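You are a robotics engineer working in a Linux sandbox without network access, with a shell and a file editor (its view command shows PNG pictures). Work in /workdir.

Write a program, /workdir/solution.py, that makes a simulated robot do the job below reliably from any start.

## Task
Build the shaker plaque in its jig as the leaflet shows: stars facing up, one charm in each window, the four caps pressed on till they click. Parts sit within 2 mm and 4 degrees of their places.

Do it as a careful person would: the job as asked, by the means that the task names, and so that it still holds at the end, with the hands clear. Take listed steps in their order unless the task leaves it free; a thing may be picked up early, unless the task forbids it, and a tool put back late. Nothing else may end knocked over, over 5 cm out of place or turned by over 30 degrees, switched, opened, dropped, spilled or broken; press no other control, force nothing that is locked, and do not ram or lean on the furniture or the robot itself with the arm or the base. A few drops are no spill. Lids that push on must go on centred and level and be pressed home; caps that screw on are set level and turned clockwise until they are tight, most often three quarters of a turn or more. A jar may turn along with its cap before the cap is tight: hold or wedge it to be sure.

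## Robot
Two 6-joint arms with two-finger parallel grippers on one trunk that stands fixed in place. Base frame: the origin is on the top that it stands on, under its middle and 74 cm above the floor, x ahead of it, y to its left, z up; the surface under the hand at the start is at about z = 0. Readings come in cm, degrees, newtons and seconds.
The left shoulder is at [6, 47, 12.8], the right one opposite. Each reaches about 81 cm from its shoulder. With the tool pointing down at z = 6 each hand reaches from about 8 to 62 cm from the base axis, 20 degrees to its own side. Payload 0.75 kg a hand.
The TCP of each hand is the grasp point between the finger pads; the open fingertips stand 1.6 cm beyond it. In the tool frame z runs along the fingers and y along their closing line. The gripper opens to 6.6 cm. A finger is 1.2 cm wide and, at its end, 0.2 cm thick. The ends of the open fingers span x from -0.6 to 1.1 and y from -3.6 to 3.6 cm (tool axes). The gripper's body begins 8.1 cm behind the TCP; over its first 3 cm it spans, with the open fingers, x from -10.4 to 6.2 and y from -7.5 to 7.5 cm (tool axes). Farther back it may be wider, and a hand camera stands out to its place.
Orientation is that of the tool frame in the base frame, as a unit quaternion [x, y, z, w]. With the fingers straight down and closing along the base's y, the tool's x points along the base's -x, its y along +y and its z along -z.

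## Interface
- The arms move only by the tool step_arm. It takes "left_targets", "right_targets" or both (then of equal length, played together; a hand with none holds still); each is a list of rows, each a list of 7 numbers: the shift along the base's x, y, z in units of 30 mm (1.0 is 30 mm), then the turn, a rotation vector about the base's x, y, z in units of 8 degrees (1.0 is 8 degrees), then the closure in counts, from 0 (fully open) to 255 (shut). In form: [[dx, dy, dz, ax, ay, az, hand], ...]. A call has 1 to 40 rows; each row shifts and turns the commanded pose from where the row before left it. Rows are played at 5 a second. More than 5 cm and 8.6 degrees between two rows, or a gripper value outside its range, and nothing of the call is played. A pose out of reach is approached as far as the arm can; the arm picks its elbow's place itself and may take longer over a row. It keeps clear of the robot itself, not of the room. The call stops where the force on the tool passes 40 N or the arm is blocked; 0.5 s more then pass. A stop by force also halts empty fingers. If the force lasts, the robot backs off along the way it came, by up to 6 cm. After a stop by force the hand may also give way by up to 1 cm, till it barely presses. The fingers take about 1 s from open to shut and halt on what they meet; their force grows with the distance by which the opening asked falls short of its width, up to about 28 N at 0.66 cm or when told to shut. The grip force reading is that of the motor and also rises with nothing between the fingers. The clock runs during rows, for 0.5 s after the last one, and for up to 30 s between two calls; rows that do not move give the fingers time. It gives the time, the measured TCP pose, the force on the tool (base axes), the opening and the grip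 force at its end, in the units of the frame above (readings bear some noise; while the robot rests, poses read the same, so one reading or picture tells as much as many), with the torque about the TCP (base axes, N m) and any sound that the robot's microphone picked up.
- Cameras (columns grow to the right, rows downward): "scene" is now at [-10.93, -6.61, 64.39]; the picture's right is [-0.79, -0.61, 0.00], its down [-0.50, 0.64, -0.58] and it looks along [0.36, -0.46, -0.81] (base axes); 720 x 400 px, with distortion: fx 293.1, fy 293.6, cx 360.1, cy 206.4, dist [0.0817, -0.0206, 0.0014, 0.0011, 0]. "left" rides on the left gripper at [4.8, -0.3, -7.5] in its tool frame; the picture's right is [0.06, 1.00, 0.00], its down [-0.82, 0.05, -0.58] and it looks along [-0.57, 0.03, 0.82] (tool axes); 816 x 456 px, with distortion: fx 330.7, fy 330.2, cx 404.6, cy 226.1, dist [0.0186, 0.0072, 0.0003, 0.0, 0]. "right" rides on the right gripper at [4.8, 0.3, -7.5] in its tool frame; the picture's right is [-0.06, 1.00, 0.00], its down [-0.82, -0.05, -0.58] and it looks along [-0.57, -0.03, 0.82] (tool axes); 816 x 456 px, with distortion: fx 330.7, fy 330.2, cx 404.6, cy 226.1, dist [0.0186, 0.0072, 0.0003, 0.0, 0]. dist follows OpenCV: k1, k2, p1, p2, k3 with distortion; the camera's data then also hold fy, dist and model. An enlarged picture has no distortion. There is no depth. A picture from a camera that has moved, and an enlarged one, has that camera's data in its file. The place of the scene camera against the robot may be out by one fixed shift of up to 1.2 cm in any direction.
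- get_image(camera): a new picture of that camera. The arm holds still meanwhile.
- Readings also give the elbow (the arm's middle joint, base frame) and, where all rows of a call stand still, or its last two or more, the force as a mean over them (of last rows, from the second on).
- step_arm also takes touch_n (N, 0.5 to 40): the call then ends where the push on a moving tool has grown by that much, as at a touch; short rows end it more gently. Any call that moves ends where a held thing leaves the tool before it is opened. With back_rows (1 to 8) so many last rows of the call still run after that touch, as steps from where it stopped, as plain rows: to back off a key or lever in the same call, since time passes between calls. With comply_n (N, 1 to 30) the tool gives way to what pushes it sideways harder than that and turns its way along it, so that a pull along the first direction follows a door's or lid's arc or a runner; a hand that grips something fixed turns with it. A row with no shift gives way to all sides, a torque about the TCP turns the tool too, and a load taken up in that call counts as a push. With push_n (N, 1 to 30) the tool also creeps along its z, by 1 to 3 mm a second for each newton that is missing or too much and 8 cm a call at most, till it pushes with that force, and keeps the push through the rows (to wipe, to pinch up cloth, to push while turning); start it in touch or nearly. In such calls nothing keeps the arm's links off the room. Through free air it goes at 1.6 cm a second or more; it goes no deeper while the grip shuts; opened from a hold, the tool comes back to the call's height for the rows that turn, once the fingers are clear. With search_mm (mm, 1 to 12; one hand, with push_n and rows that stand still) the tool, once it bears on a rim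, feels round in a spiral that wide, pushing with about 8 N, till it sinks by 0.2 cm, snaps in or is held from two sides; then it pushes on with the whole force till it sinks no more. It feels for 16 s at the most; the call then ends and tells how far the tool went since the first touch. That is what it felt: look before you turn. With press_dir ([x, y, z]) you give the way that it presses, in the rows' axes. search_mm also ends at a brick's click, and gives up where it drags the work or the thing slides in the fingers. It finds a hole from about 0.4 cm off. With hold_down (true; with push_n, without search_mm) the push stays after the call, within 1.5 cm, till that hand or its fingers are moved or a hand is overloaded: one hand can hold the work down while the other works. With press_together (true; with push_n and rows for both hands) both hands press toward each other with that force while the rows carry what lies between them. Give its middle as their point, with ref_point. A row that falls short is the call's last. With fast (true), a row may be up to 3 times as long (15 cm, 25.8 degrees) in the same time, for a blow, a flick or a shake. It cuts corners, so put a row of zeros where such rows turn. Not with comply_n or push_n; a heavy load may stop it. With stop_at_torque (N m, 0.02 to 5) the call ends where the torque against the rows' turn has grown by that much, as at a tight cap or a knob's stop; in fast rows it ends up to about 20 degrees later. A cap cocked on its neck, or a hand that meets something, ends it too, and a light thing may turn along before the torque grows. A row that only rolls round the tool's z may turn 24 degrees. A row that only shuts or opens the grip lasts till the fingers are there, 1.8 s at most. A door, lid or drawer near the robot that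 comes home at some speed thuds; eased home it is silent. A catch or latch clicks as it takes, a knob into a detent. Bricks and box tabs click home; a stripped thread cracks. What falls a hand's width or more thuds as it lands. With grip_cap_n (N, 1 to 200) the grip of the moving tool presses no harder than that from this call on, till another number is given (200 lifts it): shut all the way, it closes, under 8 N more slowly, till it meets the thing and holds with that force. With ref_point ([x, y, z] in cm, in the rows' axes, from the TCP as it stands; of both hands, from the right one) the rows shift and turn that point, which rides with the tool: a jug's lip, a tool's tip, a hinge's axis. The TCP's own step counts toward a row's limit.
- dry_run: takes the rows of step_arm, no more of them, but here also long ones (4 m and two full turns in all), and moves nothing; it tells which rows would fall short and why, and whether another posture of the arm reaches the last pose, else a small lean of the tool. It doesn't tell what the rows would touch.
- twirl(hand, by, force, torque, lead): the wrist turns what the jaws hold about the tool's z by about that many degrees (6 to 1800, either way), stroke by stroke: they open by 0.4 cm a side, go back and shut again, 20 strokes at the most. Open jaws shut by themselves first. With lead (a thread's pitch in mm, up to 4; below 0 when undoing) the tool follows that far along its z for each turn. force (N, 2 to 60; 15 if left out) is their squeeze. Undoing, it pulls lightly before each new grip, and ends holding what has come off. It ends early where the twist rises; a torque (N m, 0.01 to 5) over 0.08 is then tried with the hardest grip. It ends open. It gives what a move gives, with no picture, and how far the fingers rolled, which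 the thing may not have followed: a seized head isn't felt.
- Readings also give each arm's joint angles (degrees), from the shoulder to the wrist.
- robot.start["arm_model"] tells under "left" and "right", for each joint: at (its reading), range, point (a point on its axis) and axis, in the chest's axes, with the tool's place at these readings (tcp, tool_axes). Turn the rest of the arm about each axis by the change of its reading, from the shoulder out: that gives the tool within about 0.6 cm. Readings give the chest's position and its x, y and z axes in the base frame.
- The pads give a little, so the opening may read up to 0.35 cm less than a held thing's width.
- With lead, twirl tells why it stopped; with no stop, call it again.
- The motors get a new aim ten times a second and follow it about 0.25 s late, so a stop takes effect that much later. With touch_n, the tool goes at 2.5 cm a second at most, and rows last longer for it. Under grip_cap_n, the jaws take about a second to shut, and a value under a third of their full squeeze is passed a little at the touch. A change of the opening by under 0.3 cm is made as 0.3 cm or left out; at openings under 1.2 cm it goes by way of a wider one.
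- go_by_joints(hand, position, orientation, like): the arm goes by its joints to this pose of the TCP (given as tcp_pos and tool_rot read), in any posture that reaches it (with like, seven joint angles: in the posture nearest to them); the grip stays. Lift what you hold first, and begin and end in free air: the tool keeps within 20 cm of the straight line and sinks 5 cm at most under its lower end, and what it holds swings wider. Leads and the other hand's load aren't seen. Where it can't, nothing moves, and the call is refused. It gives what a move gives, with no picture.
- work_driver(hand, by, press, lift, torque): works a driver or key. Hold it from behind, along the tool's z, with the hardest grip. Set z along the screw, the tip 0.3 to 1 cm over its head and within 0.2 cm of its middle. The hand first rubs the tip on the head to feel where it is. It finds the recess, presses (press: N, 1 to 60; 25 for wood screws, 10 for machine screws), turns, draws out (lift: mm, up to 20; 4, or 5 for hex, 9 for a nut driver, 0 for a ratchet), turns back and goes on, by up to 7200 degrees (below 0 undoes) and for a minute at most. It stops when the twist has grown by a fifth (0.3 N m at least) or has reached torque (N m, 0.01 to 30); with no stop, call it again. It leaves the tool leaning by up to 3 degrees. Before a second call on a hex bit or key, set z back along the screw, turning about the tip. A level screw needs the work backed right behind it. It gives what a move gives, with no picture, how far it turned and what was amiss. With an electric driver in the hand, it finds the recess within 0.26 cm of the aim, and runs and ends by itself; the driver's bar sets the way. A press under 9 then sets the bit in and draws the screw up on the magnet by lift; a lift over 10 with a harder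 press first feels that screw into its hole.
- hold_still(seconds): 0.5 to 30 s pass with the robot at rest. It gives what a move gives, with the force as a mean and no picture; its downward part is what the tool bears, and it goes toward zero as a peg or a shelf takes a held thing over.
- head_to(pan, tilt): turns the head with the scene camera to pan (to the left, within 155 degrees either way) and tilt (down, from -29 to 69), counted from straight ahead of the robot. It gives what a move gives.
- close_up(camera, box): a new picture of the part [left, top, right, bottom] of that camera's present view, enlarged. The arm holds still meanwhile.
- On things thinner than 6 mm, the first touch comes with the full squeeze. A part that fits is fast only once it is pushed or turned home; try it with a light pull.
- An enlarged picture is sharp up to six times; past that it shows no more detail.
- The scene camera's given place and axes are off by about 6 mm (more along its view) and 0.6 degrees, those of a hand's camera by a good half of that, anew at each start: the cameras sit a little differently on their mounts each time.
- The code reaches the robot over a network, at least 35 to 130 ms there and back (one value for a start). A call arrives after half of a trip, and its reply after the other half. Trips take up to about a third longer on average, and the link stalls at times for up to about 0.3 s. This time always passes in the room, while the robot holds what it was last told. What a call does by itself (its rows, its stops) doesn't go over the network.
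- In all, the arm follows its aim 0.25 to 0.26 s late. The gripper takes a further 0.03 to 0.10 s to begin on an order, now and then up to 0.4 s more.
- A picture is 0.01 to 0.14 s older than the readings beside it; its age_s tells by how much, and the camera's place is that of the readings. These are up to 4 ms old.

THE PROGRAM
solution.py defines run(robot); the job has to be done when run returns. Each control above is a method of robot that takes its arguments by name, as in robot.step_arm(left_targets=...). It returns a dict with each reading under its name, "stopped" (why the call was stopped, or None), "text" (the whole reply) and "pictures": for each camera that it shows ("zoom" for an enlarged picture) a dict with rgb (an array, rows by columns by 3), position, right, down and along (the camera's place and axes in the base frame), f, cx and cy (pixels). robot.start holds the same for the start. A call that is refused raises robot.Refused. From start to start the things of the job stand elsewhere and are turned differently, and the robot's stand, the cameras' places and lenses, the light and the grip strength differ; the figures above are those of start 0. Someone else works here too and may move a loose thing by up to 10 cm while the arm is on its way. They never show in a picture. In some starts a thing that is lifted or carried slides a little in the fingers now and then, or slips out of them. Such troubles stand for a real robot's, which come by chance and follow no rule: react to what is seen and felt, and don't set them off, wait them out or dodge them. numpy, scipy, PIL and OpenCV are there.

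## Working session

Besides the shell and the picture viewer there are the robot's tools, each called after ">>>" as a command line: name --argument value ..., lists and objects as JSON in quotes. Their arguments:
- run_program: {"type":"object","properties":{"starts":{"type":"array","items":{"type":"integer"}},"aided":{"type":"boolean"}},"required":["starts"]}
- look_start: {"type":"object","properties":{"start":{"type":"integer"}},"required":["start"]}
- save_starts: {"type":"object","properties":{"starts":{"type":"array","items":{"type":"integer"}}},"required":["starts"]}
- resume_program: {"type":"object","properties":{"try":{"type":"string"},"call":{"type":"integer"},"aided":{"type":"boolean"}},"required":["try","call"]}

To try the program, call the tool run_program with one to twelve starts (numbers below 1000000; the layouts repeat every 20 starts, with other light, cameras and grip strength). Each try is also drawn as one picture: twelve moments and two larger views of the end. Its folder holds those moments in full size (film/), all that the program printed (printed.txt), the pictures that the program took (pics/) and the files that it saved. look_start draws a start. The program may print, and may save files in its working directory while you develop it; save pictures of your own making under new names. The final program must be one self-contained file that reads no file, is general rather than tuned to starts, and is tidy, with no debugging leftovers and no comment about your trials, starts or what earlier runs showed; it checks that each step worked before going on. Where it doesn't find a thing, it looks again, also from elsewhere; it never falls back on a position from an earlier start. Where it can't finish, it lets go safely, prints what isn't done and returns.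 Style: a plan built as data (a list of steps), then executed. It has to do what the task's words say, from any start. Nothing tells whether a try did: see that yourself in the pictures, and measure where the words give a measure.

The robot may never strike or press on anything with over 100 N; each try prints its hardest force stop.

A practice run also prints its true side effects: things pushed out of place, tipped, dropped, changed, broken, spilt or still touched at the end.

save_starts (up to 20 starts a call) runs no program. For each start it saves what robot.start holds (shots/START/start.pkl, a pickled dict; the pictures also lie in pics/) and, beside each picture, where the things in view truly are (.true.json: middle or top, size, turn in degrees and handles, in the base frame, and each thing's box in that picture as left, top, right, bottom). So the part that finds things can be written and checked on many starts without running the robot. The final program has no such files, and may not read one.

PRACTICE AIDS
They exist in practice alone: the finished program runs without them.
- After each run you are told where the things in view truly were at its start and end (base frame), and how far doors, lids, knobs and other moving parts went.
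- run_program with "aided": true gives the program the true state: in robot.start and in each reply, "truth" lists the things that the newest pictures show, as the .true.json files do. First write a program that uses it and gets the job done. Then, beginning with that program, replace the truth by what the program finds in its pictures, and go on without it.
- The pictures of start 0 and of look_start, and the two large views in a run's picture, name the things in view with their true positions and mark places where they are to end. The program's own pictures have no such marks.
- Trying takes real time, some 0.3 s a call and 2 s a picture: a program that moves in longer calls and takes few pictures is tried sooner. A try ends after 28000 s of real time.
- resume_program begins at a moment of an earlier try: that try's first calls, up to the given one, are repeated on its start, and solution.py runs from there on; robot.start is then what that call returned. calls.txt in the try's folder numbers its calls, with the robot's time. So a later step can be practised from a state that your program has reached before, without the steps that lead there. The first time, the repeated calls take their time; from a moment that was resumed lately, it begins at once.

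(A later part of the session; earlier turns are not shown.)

```bash
cd /workdir && ls && cat build.sh && wc -l src/* work/*.py && cat src/1_geometry.py
```

```text
build.sh
pics
runs
shots
solution.py
src
start0
work
#!/bin/bash
# usage: build.sh [trailers...]
cd /workdir
python - "$@" <<'PY'
import sys,glob
s='\n\n'.join(open(f).read().rstrip('\n')+'\n' for f in sorted(glob.glob('src/[0-9]_*.py')))
for t in sys.argv[1:]: s+=open('work/'+t+'.py').read()
open('solution.py','w').write(s); compile(s,'s','exec'); print(len(s.splitlines()),'lines')
PY
  274 src/1_geometry.py
  264 src/2_vision.py
  271 src/3_arm.py
  262 src/4_job.py
   16 work/aid.py
   12 work/an1.py
    4 work/c2.py
   41 work/c3.py
   34 work/c4.py
   41 work/calib.py
   24 work/col.py
   63 work/dev.py
   17 work/draw.py
   24 work/fing.py
   35 work/fing2.py
   65 work/lib.py
   32 work/probe.py
    6 work/resume.py
   24 work/t1.py
    9 work/t2.py
   19 work/t3.py
   29 work/util.py
  146 work/vis.py
 1712 total
"""Builds the shaker plaque in its jig with the right arm.

The head camera finds the parts. The hand camera calibrates the arm against the jig, measures each
part before it is gripped and again in the fingers, and checks it once it is placed.
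Lengths are in cm, angles in degrees, forces in N. Poses are 4 x 4 matrices.
"""
from dataclasses import dataclass

import cv2
import numpy as np
from scipy.optimize import least_squares
from scipy.spatial.transform import Rotation


class Setback(Exception):
    """A step did not work out."""


# ---------------------------------------------------------------- poses

def pose(rotation=np.eye(3), position=(0, 0, 0)):
    T = np.eye(4)
    T[:3, :3], T[:3, 3] = rotation, position
    return T


def shift(x=0.0, y=0.0, z=0.0):
    return pose(position=(x, y, z))


def turn(vector):
    return pose(cv2.Rodrigues(np.radians(np.asarray(vector, float)))[0])


def twist(six):
    """The pose made of a shift and a rotation vector."""
    return shift(*six[:3]) @ turn(six[3:6])


def flat(x, y, z, yaw):
    return twist((x, y, z, 0, 0, yaw))


def inverse(T):
    return pose(T[:3, :3].T, -T[:3, :3].T @ T[:3, 3])


def apply(T, points):
    return np.asarray(points, float) @ T[:3, :3].T + T[:3, 3]


def gap(A, B=np.eye(4)):
    """The shift and the rotation vector that lead from B to A, in the axes that both are given in."""
    rotation = Rotation.from_matrix(A[:3, :3] @ B[:3, :3].T)
    return np.r_[A[:3, 3] - B[:3, 3], rotation.as_rotvec(degrees=True)]


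def unit(vectors):
    return vectors / (np.linalg.norm(vectors, axis=-1, keepdims=True) + 1e-12)


def squared_up(matrix):
    u, _, vt = np.linalg.svd(np.asarray(matrix, float))
    return u @ vt


def wrap(angle, period=360.0):
    return (angle + period / 2) % period - period / 2


def yaw_of(T):
    return np.degrees(np.arctan2(T[1, 0], T[0, 0]))


def tilt_of(T):
    return np.degrees(np.arccos(np.clip(T[2, 2], -1, 1)))


def distance(A, B):
    """How far two poses are apart, seen from above."""
    return np.linalg.norm(A[:2, 3] - B[:2, 3])


def heading(yaw):
    return np.array([np.cos(np.radians(yaw)), np.sin(np.radians(yaw)), 0.0])


FLIP = turn((0, 180, 0))


def pointing_down(position, yaw, lean=0.0):
    """A hand pose whose camera looks along yaw; lean swings the fingertips that way too."""
    return flat(*position, yaw) @ turn((0, -lean, 0)) @ FLIP


# ---------------------------------------------------------------- shapes
# An edge sample is a row of a point, the edge's direction, a direction into the thing,
# and the change of log colour that is expected on the way in (zeros where any will do).

ANY = (0, 0, 0)
LIGHTER = (1, 1, 1)
YELLOWER = (0.5, 0.5, -1)
UP = np.array([0.0, 0.0, 1.0])


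def chain_edges(corners, step, change, inward=None, closed=True):
    """Samples along a polyline; the thing lies to its left unless inward gives the direction."""
    corners = np.vstack([corners, corners[:1]]) if closed else np.asarray(corners, float)
    sides = np.diff(corners, axis=0)
    run = np.r_[0, np.cumsum(np.linalg.norm(sides, axis=1))]
    count = max(int(run[-1] / step), 4)
    at = (np.arange(count) + 0.5) * run[-1] / count
    side = np.searchsorted(run, at) - 1
    along = unit(sides[side])
    points = corners[side] + along * (at - run[side])[:, None]
    into = np.cross(UP, along) if inward is None else np.broadcast_to(inward, points.shape)
    return np.c_[points, along, into, np.tile(change, (count, 1))]


def raised(outline, z):
    return np.c_[outline, np.full(len(outline), z)]


def rectangle(length, width, x=0.0):
    return np.array([(-1, -1), (1, -1), (1, 1), (-1, 1)]) * (length / 2, width / 2) + (x, 0)


def circle(radius, centre=(0, 0), count=32):
    angles = np.arange(count) * 2 * np.pi / count
    return radius * np.c_[np.cos(angles), np.sin(angles)] + centre


def star_outline(outer=1.25, inner=0.75):
    return np.array([(inner if i % 2 else outer) * heading(90 + 36 * i)[:2] for i in range(10)])


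def heart_outline(width=2.3):
    t = -np.linspace(0, 2 * np.pi, 64, endpoint=False)
    y = 13 * np.cos(t) - 5 * np.cos(2 * t) - 2 * np.cos(3 * t) - np.cos(4 * t)
    return np.c_[16 * np.sin(t) ** 3, y - (y.max() + y.min()) / 2] * width / 32


def turned_edges(profile, centre, eye, step, change):
    """The silhouette of an upright convex body of revolution with these (radius, z) rings."""
    points = np.vstack([raised(circle(radius, centre), z) for radius, z in profile])
    middle = points.mean(0)
    along = unit(middle - eye)
    across = unit(np.cross(along, (0.01, 0.02, 1)))
    rays = points - eye
    seen = np.c_[rays @ across, rays @ np.cross(along, across)] / (rays @ along)[:, None]
    hull = points[cv2.convexHull(seen.astype(np.float32) * 1000, returnPoints=False)[:, 0]]
    edges = chain_edges(hull, step, change)
    edges[:, 6:9] = unit(middle - edges[:, :3])
    return edges


def unhidden(edges, eye, low, high):
    """The samples that a box between the corners low and high does not hide from the eye."""
    rays = eye - edges[:, :3] + 1e-9
    a, b = (np.array(low) - edges[:, :3]) / rays, (np.array(high) - edges[:, :3]) / rays
    enter, leave = np.minimum(a, b).max(1), np.maximum(a, b).min(1)
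    return edges[(leave <= np.maximum(enter, 0)) | (enter >= 1)]


@dataclass(eq=False)
class Part:
    """A flat part. Its origin is the middle of its underside."""
    name: str
    outline: np.ndarray
    height: float
    symmetry: float             # the least turn that leaves it looking the same; 0 if round
    hue: float                  # direction of its (red - green, blue - green) log colour
    change: tuple               # log colour step from the table onto it
    openings: tuple = ()
    profile: tuple = ()         # (radius, z) rings, for a body of revolution
    plain_walls: bool = False   # its walls lack the colour of its top

    @property
    def radius(self):
        return np.linalg.norm(self.outline, axis=1).max()

    @property
    def is_layer(self):
        return self.radius > 5

    def corners(self):
        return np.vstack([raised(self.outline, 0), raised(self.outline, self.height)])

    def edges(self, eye):
        if self.profile:
            return turned_edges(self.profile, (0, 0), eye, 0.04, self.change)
        step = 0.15 if self.is_layer else 0.05
        top = chain_edges(raised(self.outline, self.height), step, self.change)
        inner = [chain_edges(raised(o[::-1], self.height), 0.08, ANY) for o in self.openings]
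        if self.plain_walls:
            return np.vstack([top] + inner)
        facing = ((eye - top[:, :3]) * top[:, 6:9]).sum(1) < 0
        foot = top[facing]
        foot[:, 2], foot[:, 6:9] = 0, UP
        top[facing, 9:] = ANY
        return np.vstack([top if self.height > 0.35 else top[~facing], foot] + inner)


POSTS = np.array([(-6.9, -1.6), (-6.9, 1.6), (6.9, -1.6), (6.9, 1.6)])
POST_RADIUS, POST_TIP_RADIUS, POST_TAPER, POST_TOP = 0.24, 0.14, 0.2, 4.7
JIG_RIM, JIG_TOP, BACK_RIM, BACK_TOP = 1.5, 1.6, 1.9, 2.0
REST_TOP = 1.4
WINDOW = 3.2

PLATE = rectangle(16, 5)
JIG_OUTLINE = rectangle(20, 8)
HOLES = tuple(circle(0.3, post) for post in POSTS)
WINDOWS = tuple(rectangle(WINDOW, WINDOW, x) for x in (-4, 0, 4))

JIG = Part("jig", JIG_OUTLINE, JIG_TOP, 180, -58, YELLOWER)
BOARD = Part("starry board", PLATE, 0.3, 180, 112, (-0.6, -0.4, 1),
             tuple(circle(0.375, post) for post in POSTS), plain_walls=True)
SPACER = Part("spacer frame", PLATE, 1.0, 180, 0, ANY, HOLES + WINDOWS)
PANE = Part("clear pane", PLATE, 0.3, 180, 160, (-1, 0.5, 0.5), HOLES)
FRONT = Part("teal front frame", PLATE, 0.4, 180, 180, (-1, 0.5, 0.5), HOLES + WINDOWS)
STAR = Part("star charm", star_outline(), 0.9, 72, -84, YELLOWER)
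HEART = Part("heart charm", heart_outline(), 0.9, 360, -3, (1, -0.5, -0.5))
DISC = Part("disc charm", circle(1.15, count=48), 0.9, 0, 26, (0.7, -1, 0.3))
CAP = Part("cap", circle(0.72), 1.3, 0, -74, YELLOWER, profile=((0.72, 0), (0.72, 1.05), (0.42, 1.3)))

LAYERS = (BOARD, SPACER, PANE, FRONT)


def seat_height(layer):
    """The height of a layer's underside in the finished plaque."""
    return BACK_TOP + sum(below.height for below in LAYERS[:LAYERS.index(layer)])


def far_rim(outline, z, eye, change):
    """The stretches of a bevelled rim that stand out against what lies behind them."""
    edges = chain_edges(raised(outline, z), 0.15, change)
    return edges[((eye - edges[:, :3]) * edges[:, 6:9]).sum(1) > -0.5]


def jig_edges(eye, stack_top):
    screws = [chain_edges(raised(circle(0.4, (x, 0)), JIG_TOP + 0.02), 0.08, (-0.5, -0.5, 1)) for x in (-9, 9)]
    edges = np.vstack([far_rim(JIG_OUTLINE, JIG_RIM, eye, YELLOWER)] + screws)
    return unhidden(edges, eye, (-8.15, -2.65, 0), (8.15, 2.65, stack_top))


def post_edges(eye, stack_top, posts=POSTS):
    edges = [far_rim(PLATE, BACK_RIM, eye, LIGHTER)] if stack_top == BACK_TOP else []
    for post in posts:
        shaft = turned_edges(((POST_RADIUS, stack_top), (POST_RADIUS, POST_TOP - POST_TAPER)), post, eye, 0.06, ANY)
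        edges += [shaft[shaft[:, 2] < POST_TOP - POST_TAPER - 0.05],
                  chain_edges(raised(circle(POST_TIP_RADIUS, post), POST_TOP), 0.04, ANY)]
    return np.vstack(edges)


# The hand's frame has the tool's axes and its origin midway between the ends of the fingers.
FINGER_HULLS = (
    np.array([(0.5, 0, 0), (-0.5, 0, 0), (0.5, 0.2, 0), (-0.5, 0.2, 0),
              (1.45, 2.5, -5), (1.45, 0.55, -5), (-2.5, 0.55, -5), (-2.5, 2.5, -5)]),
    np.array([(x + 0.85, y, z - 6.0) for x, z in circle(1.35, count=12) for y in (0.6, 3.3)]),
    np.array([(-2.46, 0.55, -5), (-3.33, 0.8, -7.2), (-3.33, 6, -7.2), (1, 3.6, -7), (1, 0.8, -7)]),
)


def finger_edges(eye, opening):
    near, far = np.array([0.49, 0, 0]), np.array([-0.49, 0, 0])
    outer = near + (0, 0.195, 0)
    lines = ((near, far, (0, 1, 0)), (far, far + (-1.577, 0.459, -4), (0, 1, 0)),
             (outer, outer + (0.382, 0.916, -2), (-1, -1, 0)))
    edges = np.vstack([chain_edges([a, b], 0.06, (-1, -1, -1), inward, closed=False)[1:-1]
                       for a, b, inward in lines])
    edges[:, 1] += opening / 2
    return np.vstack([edges, edges * np.r_[np.tile((1, -1, 1), 3), 1, 1, 1]])
```

```bash
cd /workdir && cat src/2_vision.py
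```

```text
# ---------------------------------------------------------------- pictures

def camera_pose(picture):
    axes = np.stack([picture["right"], picture["down"], picture["along"]], 1)
    return pose(squared_up(axes), picture["position"])


class View:
    """A picture with its lens and the pose of its camera."""

    def __init__(self, picture, camera):
        self.pose = camera
        self.image = cv2.GaussianBlur(np.asarray(picture["rgb"], np.float32), (0, 0), 0.6)
        self.size = np.array(self.image.shape[1::-1])
        self.focal = np.array([picture["f"], picture.get("fy", picture["f"])])
        self.centre = np.array([picture["cx"], picture["cy"]])
        self.distortion = np.array(picture.get("dist", np.zeros(5)), float)
        self.clear = np.ones(self.image.shape[:2], np.uint8)

    @property
    def eye(self):
        return self.pose[:3, 3]

    def pixels(self, points):
        local = apply(inverse(self.pose), points)
        depth = np.maximum(local[..., 2], 0.3)
        x, y = local[..., 0] / depth, local[..., 1] / depth
        k1, k2, p1, p2, k3 = self.distortion
        r2 = np.minimum(x * x + y * y, 2.5)
        gain = 1 + r2 * (k1 + r2 * (k2 + r2 * k3))
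        bent = [x * gain + 2 * p1 * x * y + p2 * (r2 + 2 * x * x),
                y * gain + 2 * p2 * x * y + p1 * (r2 + 2 * y * y)]
        return np.stack(bent, -1) * self.focal + self.centre

    def shows(self, pixels, margin=3):
        inside = ((pixels >= margin) & (pixels < self.size - 1 - margin)).all(-1)
        index = np.round(pixels[inside]).astype(int)
        inside[inside] = self.clear[index[:, 1], index[:, 0]] > 0
        return inside

    def cover(self, points, margin=0.0):
        """Leaves out the part of the picture that the convex hull of these points takes up."""
        pixels = np.clip(self.pixels(points), -5000, 5000)
        hull = cv2.convexHull(np.round(pixels).astype(np.int32))
        cv2.fillConvexPoly(self.clear, hull, 0)
        width = round(2 * margin * self.focal[0] / np.linalg.norm(points[0] - self.eye))
        cv2.polylines(self.clear, [hull], True, 0, max(width, 1))

    def box(self, points, widest=6.0):
        """The part of the picture to enlarge so as to see these points."""
        pixels = self.pixels(points)
        low, high = np.maximum(pixels.min(0), 0), np.minimum(pixels.max(0), self.size)
        half = self.size * np.clip(((high - low) / self.size).max(), 1 / widest, 1) / 2
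        middle = np.clip((low + high) / 2, half, self.size - half)
        return [int(v) for v in np.r_[middle - half, middle + half]]

    def white(self):
        """The log colour of the grey table."""
        logs = np.log(self.image[::4, ::4][self.clear[::4, ::4] > 0] + 8)
        logs = logs[logs[:, 1] > np.percentile(logs[:, 1], 25)]
        tints = logs - logs[:, 1:2]
        grey = np.zeros(3)
        for limit in (0.25, 0.12, 0.06):
            near = np.linalg.norm(tints - grey, axis=1) < limit
            if near.sum() > 20:
                grey = np.median(tints[near], axis=0)
        return grey + np.median(logs[near, 1] if near.any() else logs[:, 1])


# ---------------------------------------------------------------- fitting shapes to edges

NO_EDGE = 1e3


def find_edges(view, pixels, normals, changes, reach):
    """For each sample, how far along its normal the three strongest fitting edges lie."""
    steps = np.arange(-reach - 2, reach + 2.01, 0.5)
    tangents = normals[:, ::-1] * (1, -1)
    profile = 0
    for side in (-1.5, -0.5, 0.5, 1.5):
        at = ((pixels + side * tangents)[:, None] + steps[:, None] * normals[:, None]).astype(np.float32)
        profile += cv2.remap(view.image, at[..., 0], at[..., 1], cv2.INTER_LINEAR,
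                             borderMode=cv2.BORDER_REPLICATE) / 4
    slope = np.linalg.norm(profile[:, 5:-1] - profile[:, 1:-5], axis=2) / 2
    logs = np.log(profile + 8)
    expected = np.einsum("nsc,nc->ns", logs[:, 7:-1] - logs[:, 1:-7], changes)
    fitting = (expected > 0.012) | ~changes.any(1)[:, None]
    before, here, after = slope[:, :-2], slope[:, 1:-1], slope[:, 2:]
    peaks = np.where((here > before) & (here >= after) & (here > 1.8) & fitting, here, 0)
    peaks[peaks < 0.25 * peaks.max(1, keepdims=True)] = 0
    offsets = steps[4:-4] + 0.25 * (before - after) / np.minimum(before - 2 * here + after, -1e-6)
    best = np.argsort(-peaks, axis=1)[:, :3]
    return np.where(np.take_along_axis(peaks, best, 1) > 0, np.take_along_axis(offsets, best, 1), NO_EDGE)


@dataclass
class Match:
    """One body's edge samples in one view, and the edges found near them."""
    view: View
    body: int
    points: np.ndarray
    pixels: np.ndarray
    normals: np.ndarray
    offsets: np.ndarray
    reach: float
    scale: float    # pixels per cm


def match_edges(view, body, edges_of, T, reach):
    edges = edges_of(apply(inverse(T), view.eye))
    pixels = view.pixels(apply(T, edges[:, :3]))
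    shown = view.shows(pixels)
    edges, pixels = edges[shown], pixels[shown]
    if len(edges) == 0:
        return None
    along, inward = (view.pixels(apply(T, edges[:, :3] + 0.01 * edges[:, i:i + 3])) - pixels for i in (3, 6))
    normals = unit(along[:, ::-1] * (1, -1))
    normals *= np.where((normals * inward).sum(1) < 0, -1, 1)[:, None]
    scale = view.focal[0] / np.median(apply(inverse(view.pose) @ T, edges[:, :3])[:, 2])
    reach = float(np.clip(reach * scale, 2, 60))
    offsets = find_edges(view, pixels, normals, edges[:, 9:], reach)
    return Match(view, body, edges[:, :3], pixels, normals, offsets, reach, scale)


@dataclass
class Fit:
    values: np.ndarray
    poses: list
    agreement: np.ndarray   # for each body, the share of its samples that lie on an edge
    information: np.ndarray


def fit_edges(views, shapes, place, spread, reaches, start=None):
    """Finds the values, zero on average with this spread, at which place() puts the shapes on edges."""
    prior = np.diag(1 / np.square(spread))
    values = np.zeros(len(spread)) if start is None else np.array(start, float)
    for reach in reaches:
        matches = [match_edges(view, body, shape, T, reach)
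                   for body, (shape, T) in enumerate(zip(shapes, place(values))) for view in views]
        matches = [m for m in matches if m]
        if not matches:
            return Fit(values, place(values), np.zeros(len(shapes)), prior)

        def drift(trial):
            poses = place(trial)
            return np.concatenate([((m.view.pixels(apply(poses[m.body], m.points)) - m.pixels)
                                    * m.normals).sum(1) for m in matches])

        def each(field):
            return np.concatenate([np.full(len(m.points), getattr(m, field)) for m in matches])

        slopes = np.stack([drift(values + step) / 1e-3 for step in np.eye(len(values)) * 1e-3], 1)
        offsets = np.vstack([m.offsets for m in matches])
        change = np.zeros(len(values))
        for share in np.geomspace(0.6, 0.2, 6):
            misses = (slopes @ change)[:, None] - offsets
            miss = np.take_along_axis(misses, np.abs(misses).argmin(1)[:, None], 1)[:, 0]
            width = np.maximum(share * each("reach"), 0.6)
            weight = 1 / (1 + (miss / width) ** 2) ** 2 / (3 * width) ** 2
            information = (slopes.T * weight) @ slopes + prior
            change -= np.linalg.solve(information, slopes.T @ (weight * miss) + prior @ (values + change))
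        values = values + change
    on_edge = np.abs(miss) < np.maximum(1.0, 0.025 * each("scale"))
    counts = [each("body") == body for body in range(len(shapes))]
    agreement = np.array([on_edge[c].sum() / max(c.sum(), 25) for c in counts])
    return Fit(values, place(values), agreement, information)


def fit_pose(views, shape, guess, spread, reaches, starts=(None,)):
    """The best fit of one shape near a guessed pose; spread and starts are in the shape's axes."""
    fits = [fit_edges(views, [shape], lambda v: [guess @ twist(v)], spread, reaches, start) for start in starts]
    return max(fits, key=lambda fit: fit.agreement[0])


# ---------------------------------------------------------------- finding parts by colour

def ramp(values, low, high):
    return np.clip((values - low) / (high - low), 0, 1)


class Chart:
    """Views redrawn from above on a level plane, as log colours against the table's."""

    def __init__(self, views, low, high, z, scale, white=None):
        self.low, self.z, self.scale, self.eye = np.array(low, float), z, scale, views[0].eye
        xs, ys = (np.arange(a, b, 1 / scale) for a, b in zip(low, high))
        grid = np.stack([*np.meshgrid(xs, ys), np.full((len(ys), len(xs)), z)], -1)
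        logs = np.zeros(grid.shape, np.float32)
        self.seen = np.zeros(grid.shape[:2], bool)
        for view in views:
            pixels = view.pixels(grid).astype(np.float32)
            fresh = view.shows(pixels, 1) & ~self.seen
            colours = np.log(cv2.remap(view.image, pixels[..., 0], pixels[..., 1], cv2.INTER_LINEAR) + 8)
            logs[fresh] = (colours - (view.white() if white is None else white))[fresh]
            self.seen |= fresh
        self.light = logs[..., 1]
        self.red, self.blue = logs[..., 0] - self.light, logs[..., 2] - self.light
        self.vividness = np.hypot(self.red, self.blue)

    def cells(self, points):
        return (np.asarray(points)[..., :2] - self.low) * self.scale

    def fill(self, outline):
        """A mask of the cells within an outline."""
        mask = np.zeros(self.seen.shape, np.uint8)
        cv2.fillPoly(mask, [np.round(self.cells(outline) * 16).astype(np.int32)], 1, shift=4)
        return mask > 0

    def shadow(self, points):
        """A mask of the cells in which the convex hull of these points shows."""
        rays = points - self.eye
        landed = self.eye + rays * ((self.z - self.eye[2]) / rays[:, 2:])
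        return self.fill(cv2.convexHull(landed[:, :2].astype(np.float32))[:, 0])

    def likeness(self, part):
        """How much each cell has the colour of a part, from 0 to 1."""
        if part is SPACER:
            return ramp(self.light, -0.2, 0.6) * ramp(self.vividness, 0.2, 0.1)
        if part is PANE:
            return ramp(0.4 * self.blue - self.red, -0.03, 0.11) * ramp(self.vividness, 0.35, 0.2)
        off = np.abs(wrap(np.degrees(np.arctan2(self.blue, self.red)) - part.hue))
        faint, vivid = (0.25, 0.45) if part in (STAR, FRONT) else (0.12, 0.26)
        spread = {BOARD: 25, FRONT: 20, HEART: 12, DISC: 13, STAR: 10, CAP: 11, JIG: 14}[part]
        return ramp(off, 1.6 * spread, 0.8 * spread) * ramp(self.vividness, faint, vivid)

    def stencil(self, part, yaw, slant):
        """Weights that sum to 1 over a part's silhouette and to -1 over a border round it."""
        border = 0.8 if part.is_layer else 0.45
        half = int((part.radius + border + np.linalg.norm(slant)) * self.scale) + 1
        mask = np.zeros((2 * half + 1,) * 2, np.uint8)

        def draw(outline, offset, value):
            corners = (outline @ flat(0, 0, 0, yaw)[:2, :2].T + offset) * self.scale + half
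            cv2.fillPoly(mask, [np.round(corners * 16).astype(np.int32)], value, shift=4)

        for share in np.linspace(0.2 if part.profile else 0, 1, 6):
            draw(part.outline * (1 - 0.45 / (part.radius * self.scale)), slant * share, 1)
        for opening in part.openings:
            draw(opening, 0, 0)
        width = 2 * round(border * self.scale) + 1
        around = cv2.dilate(mask, cv2.getStructuringElement(cv2.MORPH_ELLIPSE, (width, width))) - mask
        return (mask / mask.sum() - around / around.sum()).astype(np.float32)

    def find(self, part, yaws=None, count=1, ignore=None):
        """The best (score, pose) matches of a part whose top lies in the chart's plane."""
        likeness = self.likeness(part).astype(np.float32)
        seen = self.seen if ignore is None else self.seen & ~ignore
        likeness[~seen] = 0
        if yaws is None:
            yaws = np.arange(0, max(part.symmetry, 1), 3 if part.is_layer else 8)
        middle = self.low + np.array(self.seen.shape[::-1]) / (2 * self.scale)
        slant = (self.eye[:2] - middle) * part.height / (self.eye[2] - self.z + part.height)
        scores = np.array([cv2.filter2D(likeness, -1, self.stencil(part, yaw, slant),
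                                        borderType=cv2.BORDER_CONSTANT) for yaw in yaws])
        best, found = scores.max(0), []
        for _ in range(count):
            row, column = np.unravel_index(best.argmax(), best.shape)
            x, y = self.low + np.array([column, row]) / self.scale
            yaw = yaws[scores[:, row, column].argmax()]
            found.append((float(best[row, column]), flat(x, y, self.z - part.height, yaw)))
            cv2.circle(best, (int(column), int(row)), int(1.5 * min(part.radius, 2) * self.scale), -1, -1)
        return found
```

```bash
cd /workdir && cat src/3_arm.py
```

```text
# ---------------------------------------------------------------- the arm

JOINTS = [0, 1, 3, 4, 5, 6]     # waist, shoulder, elbow, forearm roll, wrist pitch, wrist roll
CAMERA_MOUNT = twist((4.795, 0.288, -7.491, -26.875, -28.52, 90.212))
HAND_IN_TOOL = shift(0.33, 0, 1.6)
FULL_OPENING = 6.6
SAG = np.array([0, 0.5, -0.2, 0, 0.7, 0])
RUN_UP = np.array([0.8, 1.9, 1.3, 1.4, -3.2, 1.2])
STIFFNESS = np.array([43, 265, 227, 10, 37, 10])      # N m per radian
ERROR_SPREAD = np.r_[0.6, 0.6, 0.5, 0.5, 0.5, 0.5, np.full(6, 2.5), 0.12, 0.12, 0.12, 0.5, 0.5, 0.5]


class Kinematics:
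    def __init__(self, start, side):
        model, chest = start["arm_model"][side], np.array(start["chest position"])
        self.points = np.array(model["point"])[JOINTS] + chest
        self.axes = unit(np.array(model["axis"])[JOINTS])
        self.home = np.array(model["at"])[JOINTS]
        self.low, self.high = np.array(model["range"])[JOINTS].T
        self.tool = pose(squared_up(model["tool_axes"]).T, model["tcp"] + chest)
        self.shoulder = self.points[1]

    def chain(self, joints):
        T, points, axes = np.eye(4), [], []
        for point, axis, angle in zip(self.points, self.axes, joints - self.home):
            points.append(apply(T, point))
            axes.append(T[:3, :3] @ axis)
            T = T @ shift(*point) @ turn(axis * angle) @ shift(*-point)
        return np.array(points), np.array(axes), T @ self.tool

    def forward(self, joints):
        return self.chain(joints)[2]

    def solve(self, target, joints):
        joints = np.array(joints, float)
        for _ in range(40):
            points, axes, tool = self.chain(joints)
            slopes = np.vstack([np.radians(np.cross(axes, tool[:3, 3] - points)).T, axes.T])
            step = np.linalg.solve(slopes.T @ slopes + 1e-4 * np.eye(6), slopes.T @ gap(target, tool))
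            joints += step * min(1, 12 / (np.abs(step).max() + 1e-9))
            if np.abs(step).max() < 1e-3:
                break
        return joints

    def bearing(self, position):
        x, y = position[:2] - self.shoulder[:2]
        return np.degrees(np.arctan2(y, x))


class Arm:
    """Moves the hand to true poses: it corrects for the readings' errors and for the joints' lag."""

    def __init__(self, robot, side):
        self.robot, self.side = robot, side
        self.kinematics = Kinematics(robot.start, side)
        self.errors = np.zeros(18)      # pose of the arm's foot, joint offsets, pose of the camera
        self.hand_in_camera = inverse(CAMERA_MOUNT) @ HAND_IN_TOOL
        self.finger_match = 0.0
        self.camera_biases = []
        self.sightings = []
        self.lag = -SAG
        self.closure = 0.0
        self.sounds = []
        self.read(robot.start)
        self.aim = self.joints + self.lag

    def read(self, reply):
        side = self.side
        self.reply = reply
        self.tool = pose(Rotation.from_quat(reply[side + "_tool_rot"]).as_matrix(), reply[side + "_tcp_pos"])
        self.joints = self.kinematics.solve(self.tool, np.array(reply[side + "_joint angles"])[JOINTS])
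        self.opening = reply[side + "_gripper_width"]
        self.squeeze = reply[side + "_grasp_force"]
        self.force = np.array(reply[side + "_ft_force"])

    # -- the calibrated model

    def camera_at(self, joints, errors=None):
        errors = self.errors if errors is None else errors
        foot = shift(*self.kinematics.shoulder)
        return (foot @ twist(errors[:6]) @ inverse(foot) @ self.kinematics.forward(joints + errors[6:12])
                @ CAMERA_MOUNT @ twist(errors[12:]))

    def hand_at(self, joints):
        return self.camera_at(joints) @ self.hand_in_camera

    @property
    def hand(self):
        return self.hand_at(self.joints)

    @property
    def goal(self):
        """Where the hand was last sent."""
        return self.hand_at(self.aim - self.lag)

    def yaw_at(self, hand):
        """The hand's yaw, counted so that the wrist does not pass its stop."""
        bearing = self.kinematics.bearing(hand[:3, 3])
        return bearing + wrap(np.degrees(np.arctan2(-hand[0, 1], hand[1, 1])) - bearing)

    def joints_for(self, hand, near=None):
        if near is None:
            bearing = self.kinematics.bearing(hand[:3, 3])
            near = np.array([bearing, 5, 100, 0, 70, bearing - self.yaw_at(hand)])
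            near[[0, 5]] *= self.kinematics.axes[0, 2], 1
        foot = shift(*self.kinematics.shoulder)
        tool = (foot @ inverse(twist(self.errors[:6])) @ inverse(foot) @ hand
                @ inverse(CAMERA_MOUNT @ twist(self.errors[12:]) @ self.hand_in_camera))
        return self.kinematics.solve(tool, near + self.errors[6:12]) - self.errors[6:12]

    def reaches(self, hand):
        joints = self.joints_for(hand)
        within = (joints > self.kinematics.low + 6).all() and (joints < self.kinematics.high - 6).all()
        return within and joints[2] > 32 and joints[4] > 12 and np.abs(gap(self.hand_at(joints), hand)).max() < 0.05

    def calibrate(self, joints, seen, known, information):
        """Takes in that a thing whose pose is known was seen at another pose from these joint angles."""
        doubt = np.linalg.inv(information) + np.diag(np.square([0.015] * 3 + [0.05] * 3))
        weights = np.linalg.cholesky(np.linalg.inv(doubt)).T
        self.sightings.append((joints, inverse(self.camera_at(joints)) @ seen, known, weights))
        mount = gap(inverse(CAMERA_MOUNT) @ HAND_IN_TOOL @ inverse(self.hand_in_camera))

        def misfit(errors):
            misses = [w @ gap(inverse(T) @ self.camera_at(q, errors) @ local) for q, local, T, w in self.sightings]
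            return np.concatenate(misses + [(errors - np.r_[np.zeros(12), mount]) / ERROR_SPREAD])

        self.errors = least_squares(misfit, self.errors, loss="soft_l1", f_scale=2, diff_step=None).x

    # -- moving

    def rows(self, aims, closures):
        tools = [self.kinematics.forward(aim) for aim in [self.aim, *aims]]
        return [[float(v) for v in np.r_[gap(b, a) / (3, 3, 3, 8, 8, 8), closure]]
                for a, b, closure in zip(tools, tools[1:], closures)]

    def play(self, aims, closures=None, **options):
        """Sends joint aims as rows. Returns why the arm stopped early, if it did."""
        closures = [self.closure] * len(aims) if closures is None else closures
        rows = self.rows(aims, closures)
        self.closure = closures[-1]
        for first in range(0, len(rows), 40):
            self.read(self.robot.step_arm(**{self.side + "_targets": rows[first:first + 40]}, **options))
            if self.reply["stopped"]:
                self.aim = self.joints + self.lag
                return self.reply["stopped"]
        self.aim = np.array(aims[-1])
        return "out of reach" if "out of reach" in self.reply["text"] else None

    def may_go(self, hand):
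        """Whether the arm reaches a pose from above and stays clear of the robot, with some room to spare."""
        if not self.reaches(hand):
            return False
        inward = shift(*-0.6 * heading(self.kinematics.bearing(hand[:3, 3])))
        way = self.way(self.goal, shift(z=12) @ hand, 100, 200) + [inward @ hand]
        rows = self.rows([self.joints_for(T) + self.lag for T in way], [self.closure] * len(way))
        text = self.robot.dry_run(**{self.side + "_targets": rows})["text"]
        return "fall short" not in text or f"row {len(rows)}" not in text

    def way(self, start, end, speed, spin=35.0):
        """Hand poses, a row apart, along a straight line with a gentle start and stop."""
        yaws = self.yaw_at(start), self.yaw_at(end)
        leans = [gap(inverse(pointing_down(T[:3, 3], yaw)) @ T)[3:] for T, yaw in zip((start, end), yaws)]
        seconds = max(np.linalg.norm(end[:3, 3] - start[:3, 3]) / speed,
                      (abs(yaws[1] - yaws[0]) + np.linalg.norm(leans[1] - leans[0])) / spin)
        count = int(seconds * 5 * 1.25) + 2
        pace = np.minimum(np.minimum(np.arange(count) + 0.5, np.arange(count)[::-1] + 0.5), max(count / 6, 0.5))
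        return [pointing_down(start[:3, 3] + t * (end[:3, 3] - start[:3, 3]), yaws[0] + t * (yaws[1] - yaws[0]))
                @ turn(leans[0] + t * (leans[1] - leans[0])) for t in np.cumsum(pace) / pace.sum()]

    def move(self, *targets, speed=12.0, rest=2):
        joints, start, aims = self.aim - self.lag, self.goal, []
        for target in targets:
            for hand in self.way(start, target, speed):
                joints = self.joints_for(hand, joints)
                aims.append(joints + self.lag)
            start = target
        stopped = self.play(aims + aims[-1:] * rest)
        if stopped:
            raise Setback(f"the arm stopped on its way ({stopped})")

    def travel(self, target, height, speed=12.0):
        """Goes to a pose, crossing the table no lower than this height."""
        start, stops = self.goal, []
        if distance(start, target) > 1.5 or abs(self.yaw_at(start) - self.yaw_at(target)) > 10:
            stops = [shift(z=height - T[2, 3]) @ T for T in (start, target) if T[2, 3] < height - 0.2]
        self.move(*stops, target, speed=speed)

    def settle(self, target, tolerance, span=0.0, tries=14):
        """Brings the hand onto a pose in free air, and returns how far off it stays, seen from above.

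        The joints stick, so each try comes in from the same side, from above, and corrects the lag
        of the one before. With a span, points that far along the hand's x have to be right too.
        """
        probes = np.array([(-span, 0, 0), (span, 0, 0)])
        joints = self.joints_for(target, self.joints)
        shares = np.r_[0.5, 1, 1, np.linspace(0.88, 0, 8), 0, 0]
        for attempt in range(tries):
            stopped = self.play([joints + self.lag - RUN_UP * share for share in shares])
            if stopped:
                raise Setback(f"the arm stopped while lining up ({stopped})")
            misses = apply(self.hand, probes) - apply(target, probes)
            off = np.linalg.norm(misses[:, :2], axis=1).max()
            if off < tolerance * (1 + attempt / tries) and np.abs(misses[:, 2]).max() < 0.17:
                break
            self.lag = self.lag + (joints - self.joints) * max(1 / (1 + attempt), 0.4)
        return off

    def sink(self, depth):
        """Lowers the hand by the shoulder alone, so that the other joints stay where they stick."""
        step = np.eye(6)[1] * depth / -self.shoulder_slope()[2]
        count = max(int(abs(depth) / 0.08), 2)
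        return self.play([self.aim + step * share for share in np.r_[np.arange(1, count + 1) / count, 1]])

    def shoulder_slope(self, joints=None):
        joints = self.joints if joints is None else joints
        return gap(self.hand_at(joints + np.eye(6)[1]), self.hand_at(joints))

    def over(self, target, height):
        """The pose from which sinking by this height leads onto the target."""
        joints = self.joints_for(target)
        return self.hand_at(joints + np.eye(6)[1] * height / self.shoulder_slope(joints)[2])

    def sink_to(self, z):
        for _ in range(3):
            depth = self.hand[2, 3] - z
            if depth < 0.06 or self.sink(depth):
                break

    def pushing(self, force):
        """The change of the aim that makes the fingertips push straight down with this force."""
        points, axes, _ = self.kinematics.chain(self.joints + self.errors[6:12])
        levers = np.cross(axes, self.hand[:3, 3] - points)[:, 2] / 100
        return np.degrees(-force * levers / STIFFNESS)

    def set_opening(self, opening, rows=3):
        closure = 255 * (1 - np.clip(opening, 0, FULL_OPENING) / FULL_OPENING)
        closures = list(np.linspace(self.closure, closure, rows + 1)[1:]) + [closure]
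        self.play([self.aim] * len(closures), closures)

    # -- looking

    def find_fingers(self, view):
        """Learns where the fully open fingers are in front of the camera, if this view is the best so far."""
        fit = fit_pose([view], lambda eye: finger_edges(eye, FULL_OPENING),
                       view.pose @ inverse(CAMERA_MOUNT) @ HAND_IN_TOOL, [0.2] * 3 + [0.3] * 3,
                       (0.6, 0.4, 0.2, 0.1, 0.06))
        if fit.agreement[0] > self.finger_match:
            self.finger_match, self.hand_in_camera = fit.agreement[0], inverse(view.pose) @ fit.poses[0]

    def view(self, picture, find_fingers=False):
        tool = camera_pose(picture) @ inverse(CAMERA_MOUNT)
        self.camera_biases.append(gap(self.tool, tool))
        bias = np.median(self.camera_biases, axis=0)
        tool = pose(turn(bias[3:])[:3, :3] @ tool[:3, :3], tool[:3, 3] + bias[:3])
        joints = self.kinematics.solve(tool, self.joints)
        view = View(picture, self.camera_at(joints))
        if find_fingers:
            self.find_fingers(view)
        view.joints, view.hand = joints, self.hand_at(joints)
        for hull in FINGER_HULLS:
            for side in (1, -1):
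                view.cover(apply(view.hand, (hull + (0, self.opening / 2, 0)) * (1, side, 1)), 0.08)
        return view

    def look(self, find_fingers=False):
        return self.view(self.robot.get_image(camera=self.side)["pictures"][self.side], find_fingers)

    def zoom(self, wide, points):
        return self.view(self.robot.close_up(camera=self.side, box=wide.box(points))["pictures"]["zoom"])
```

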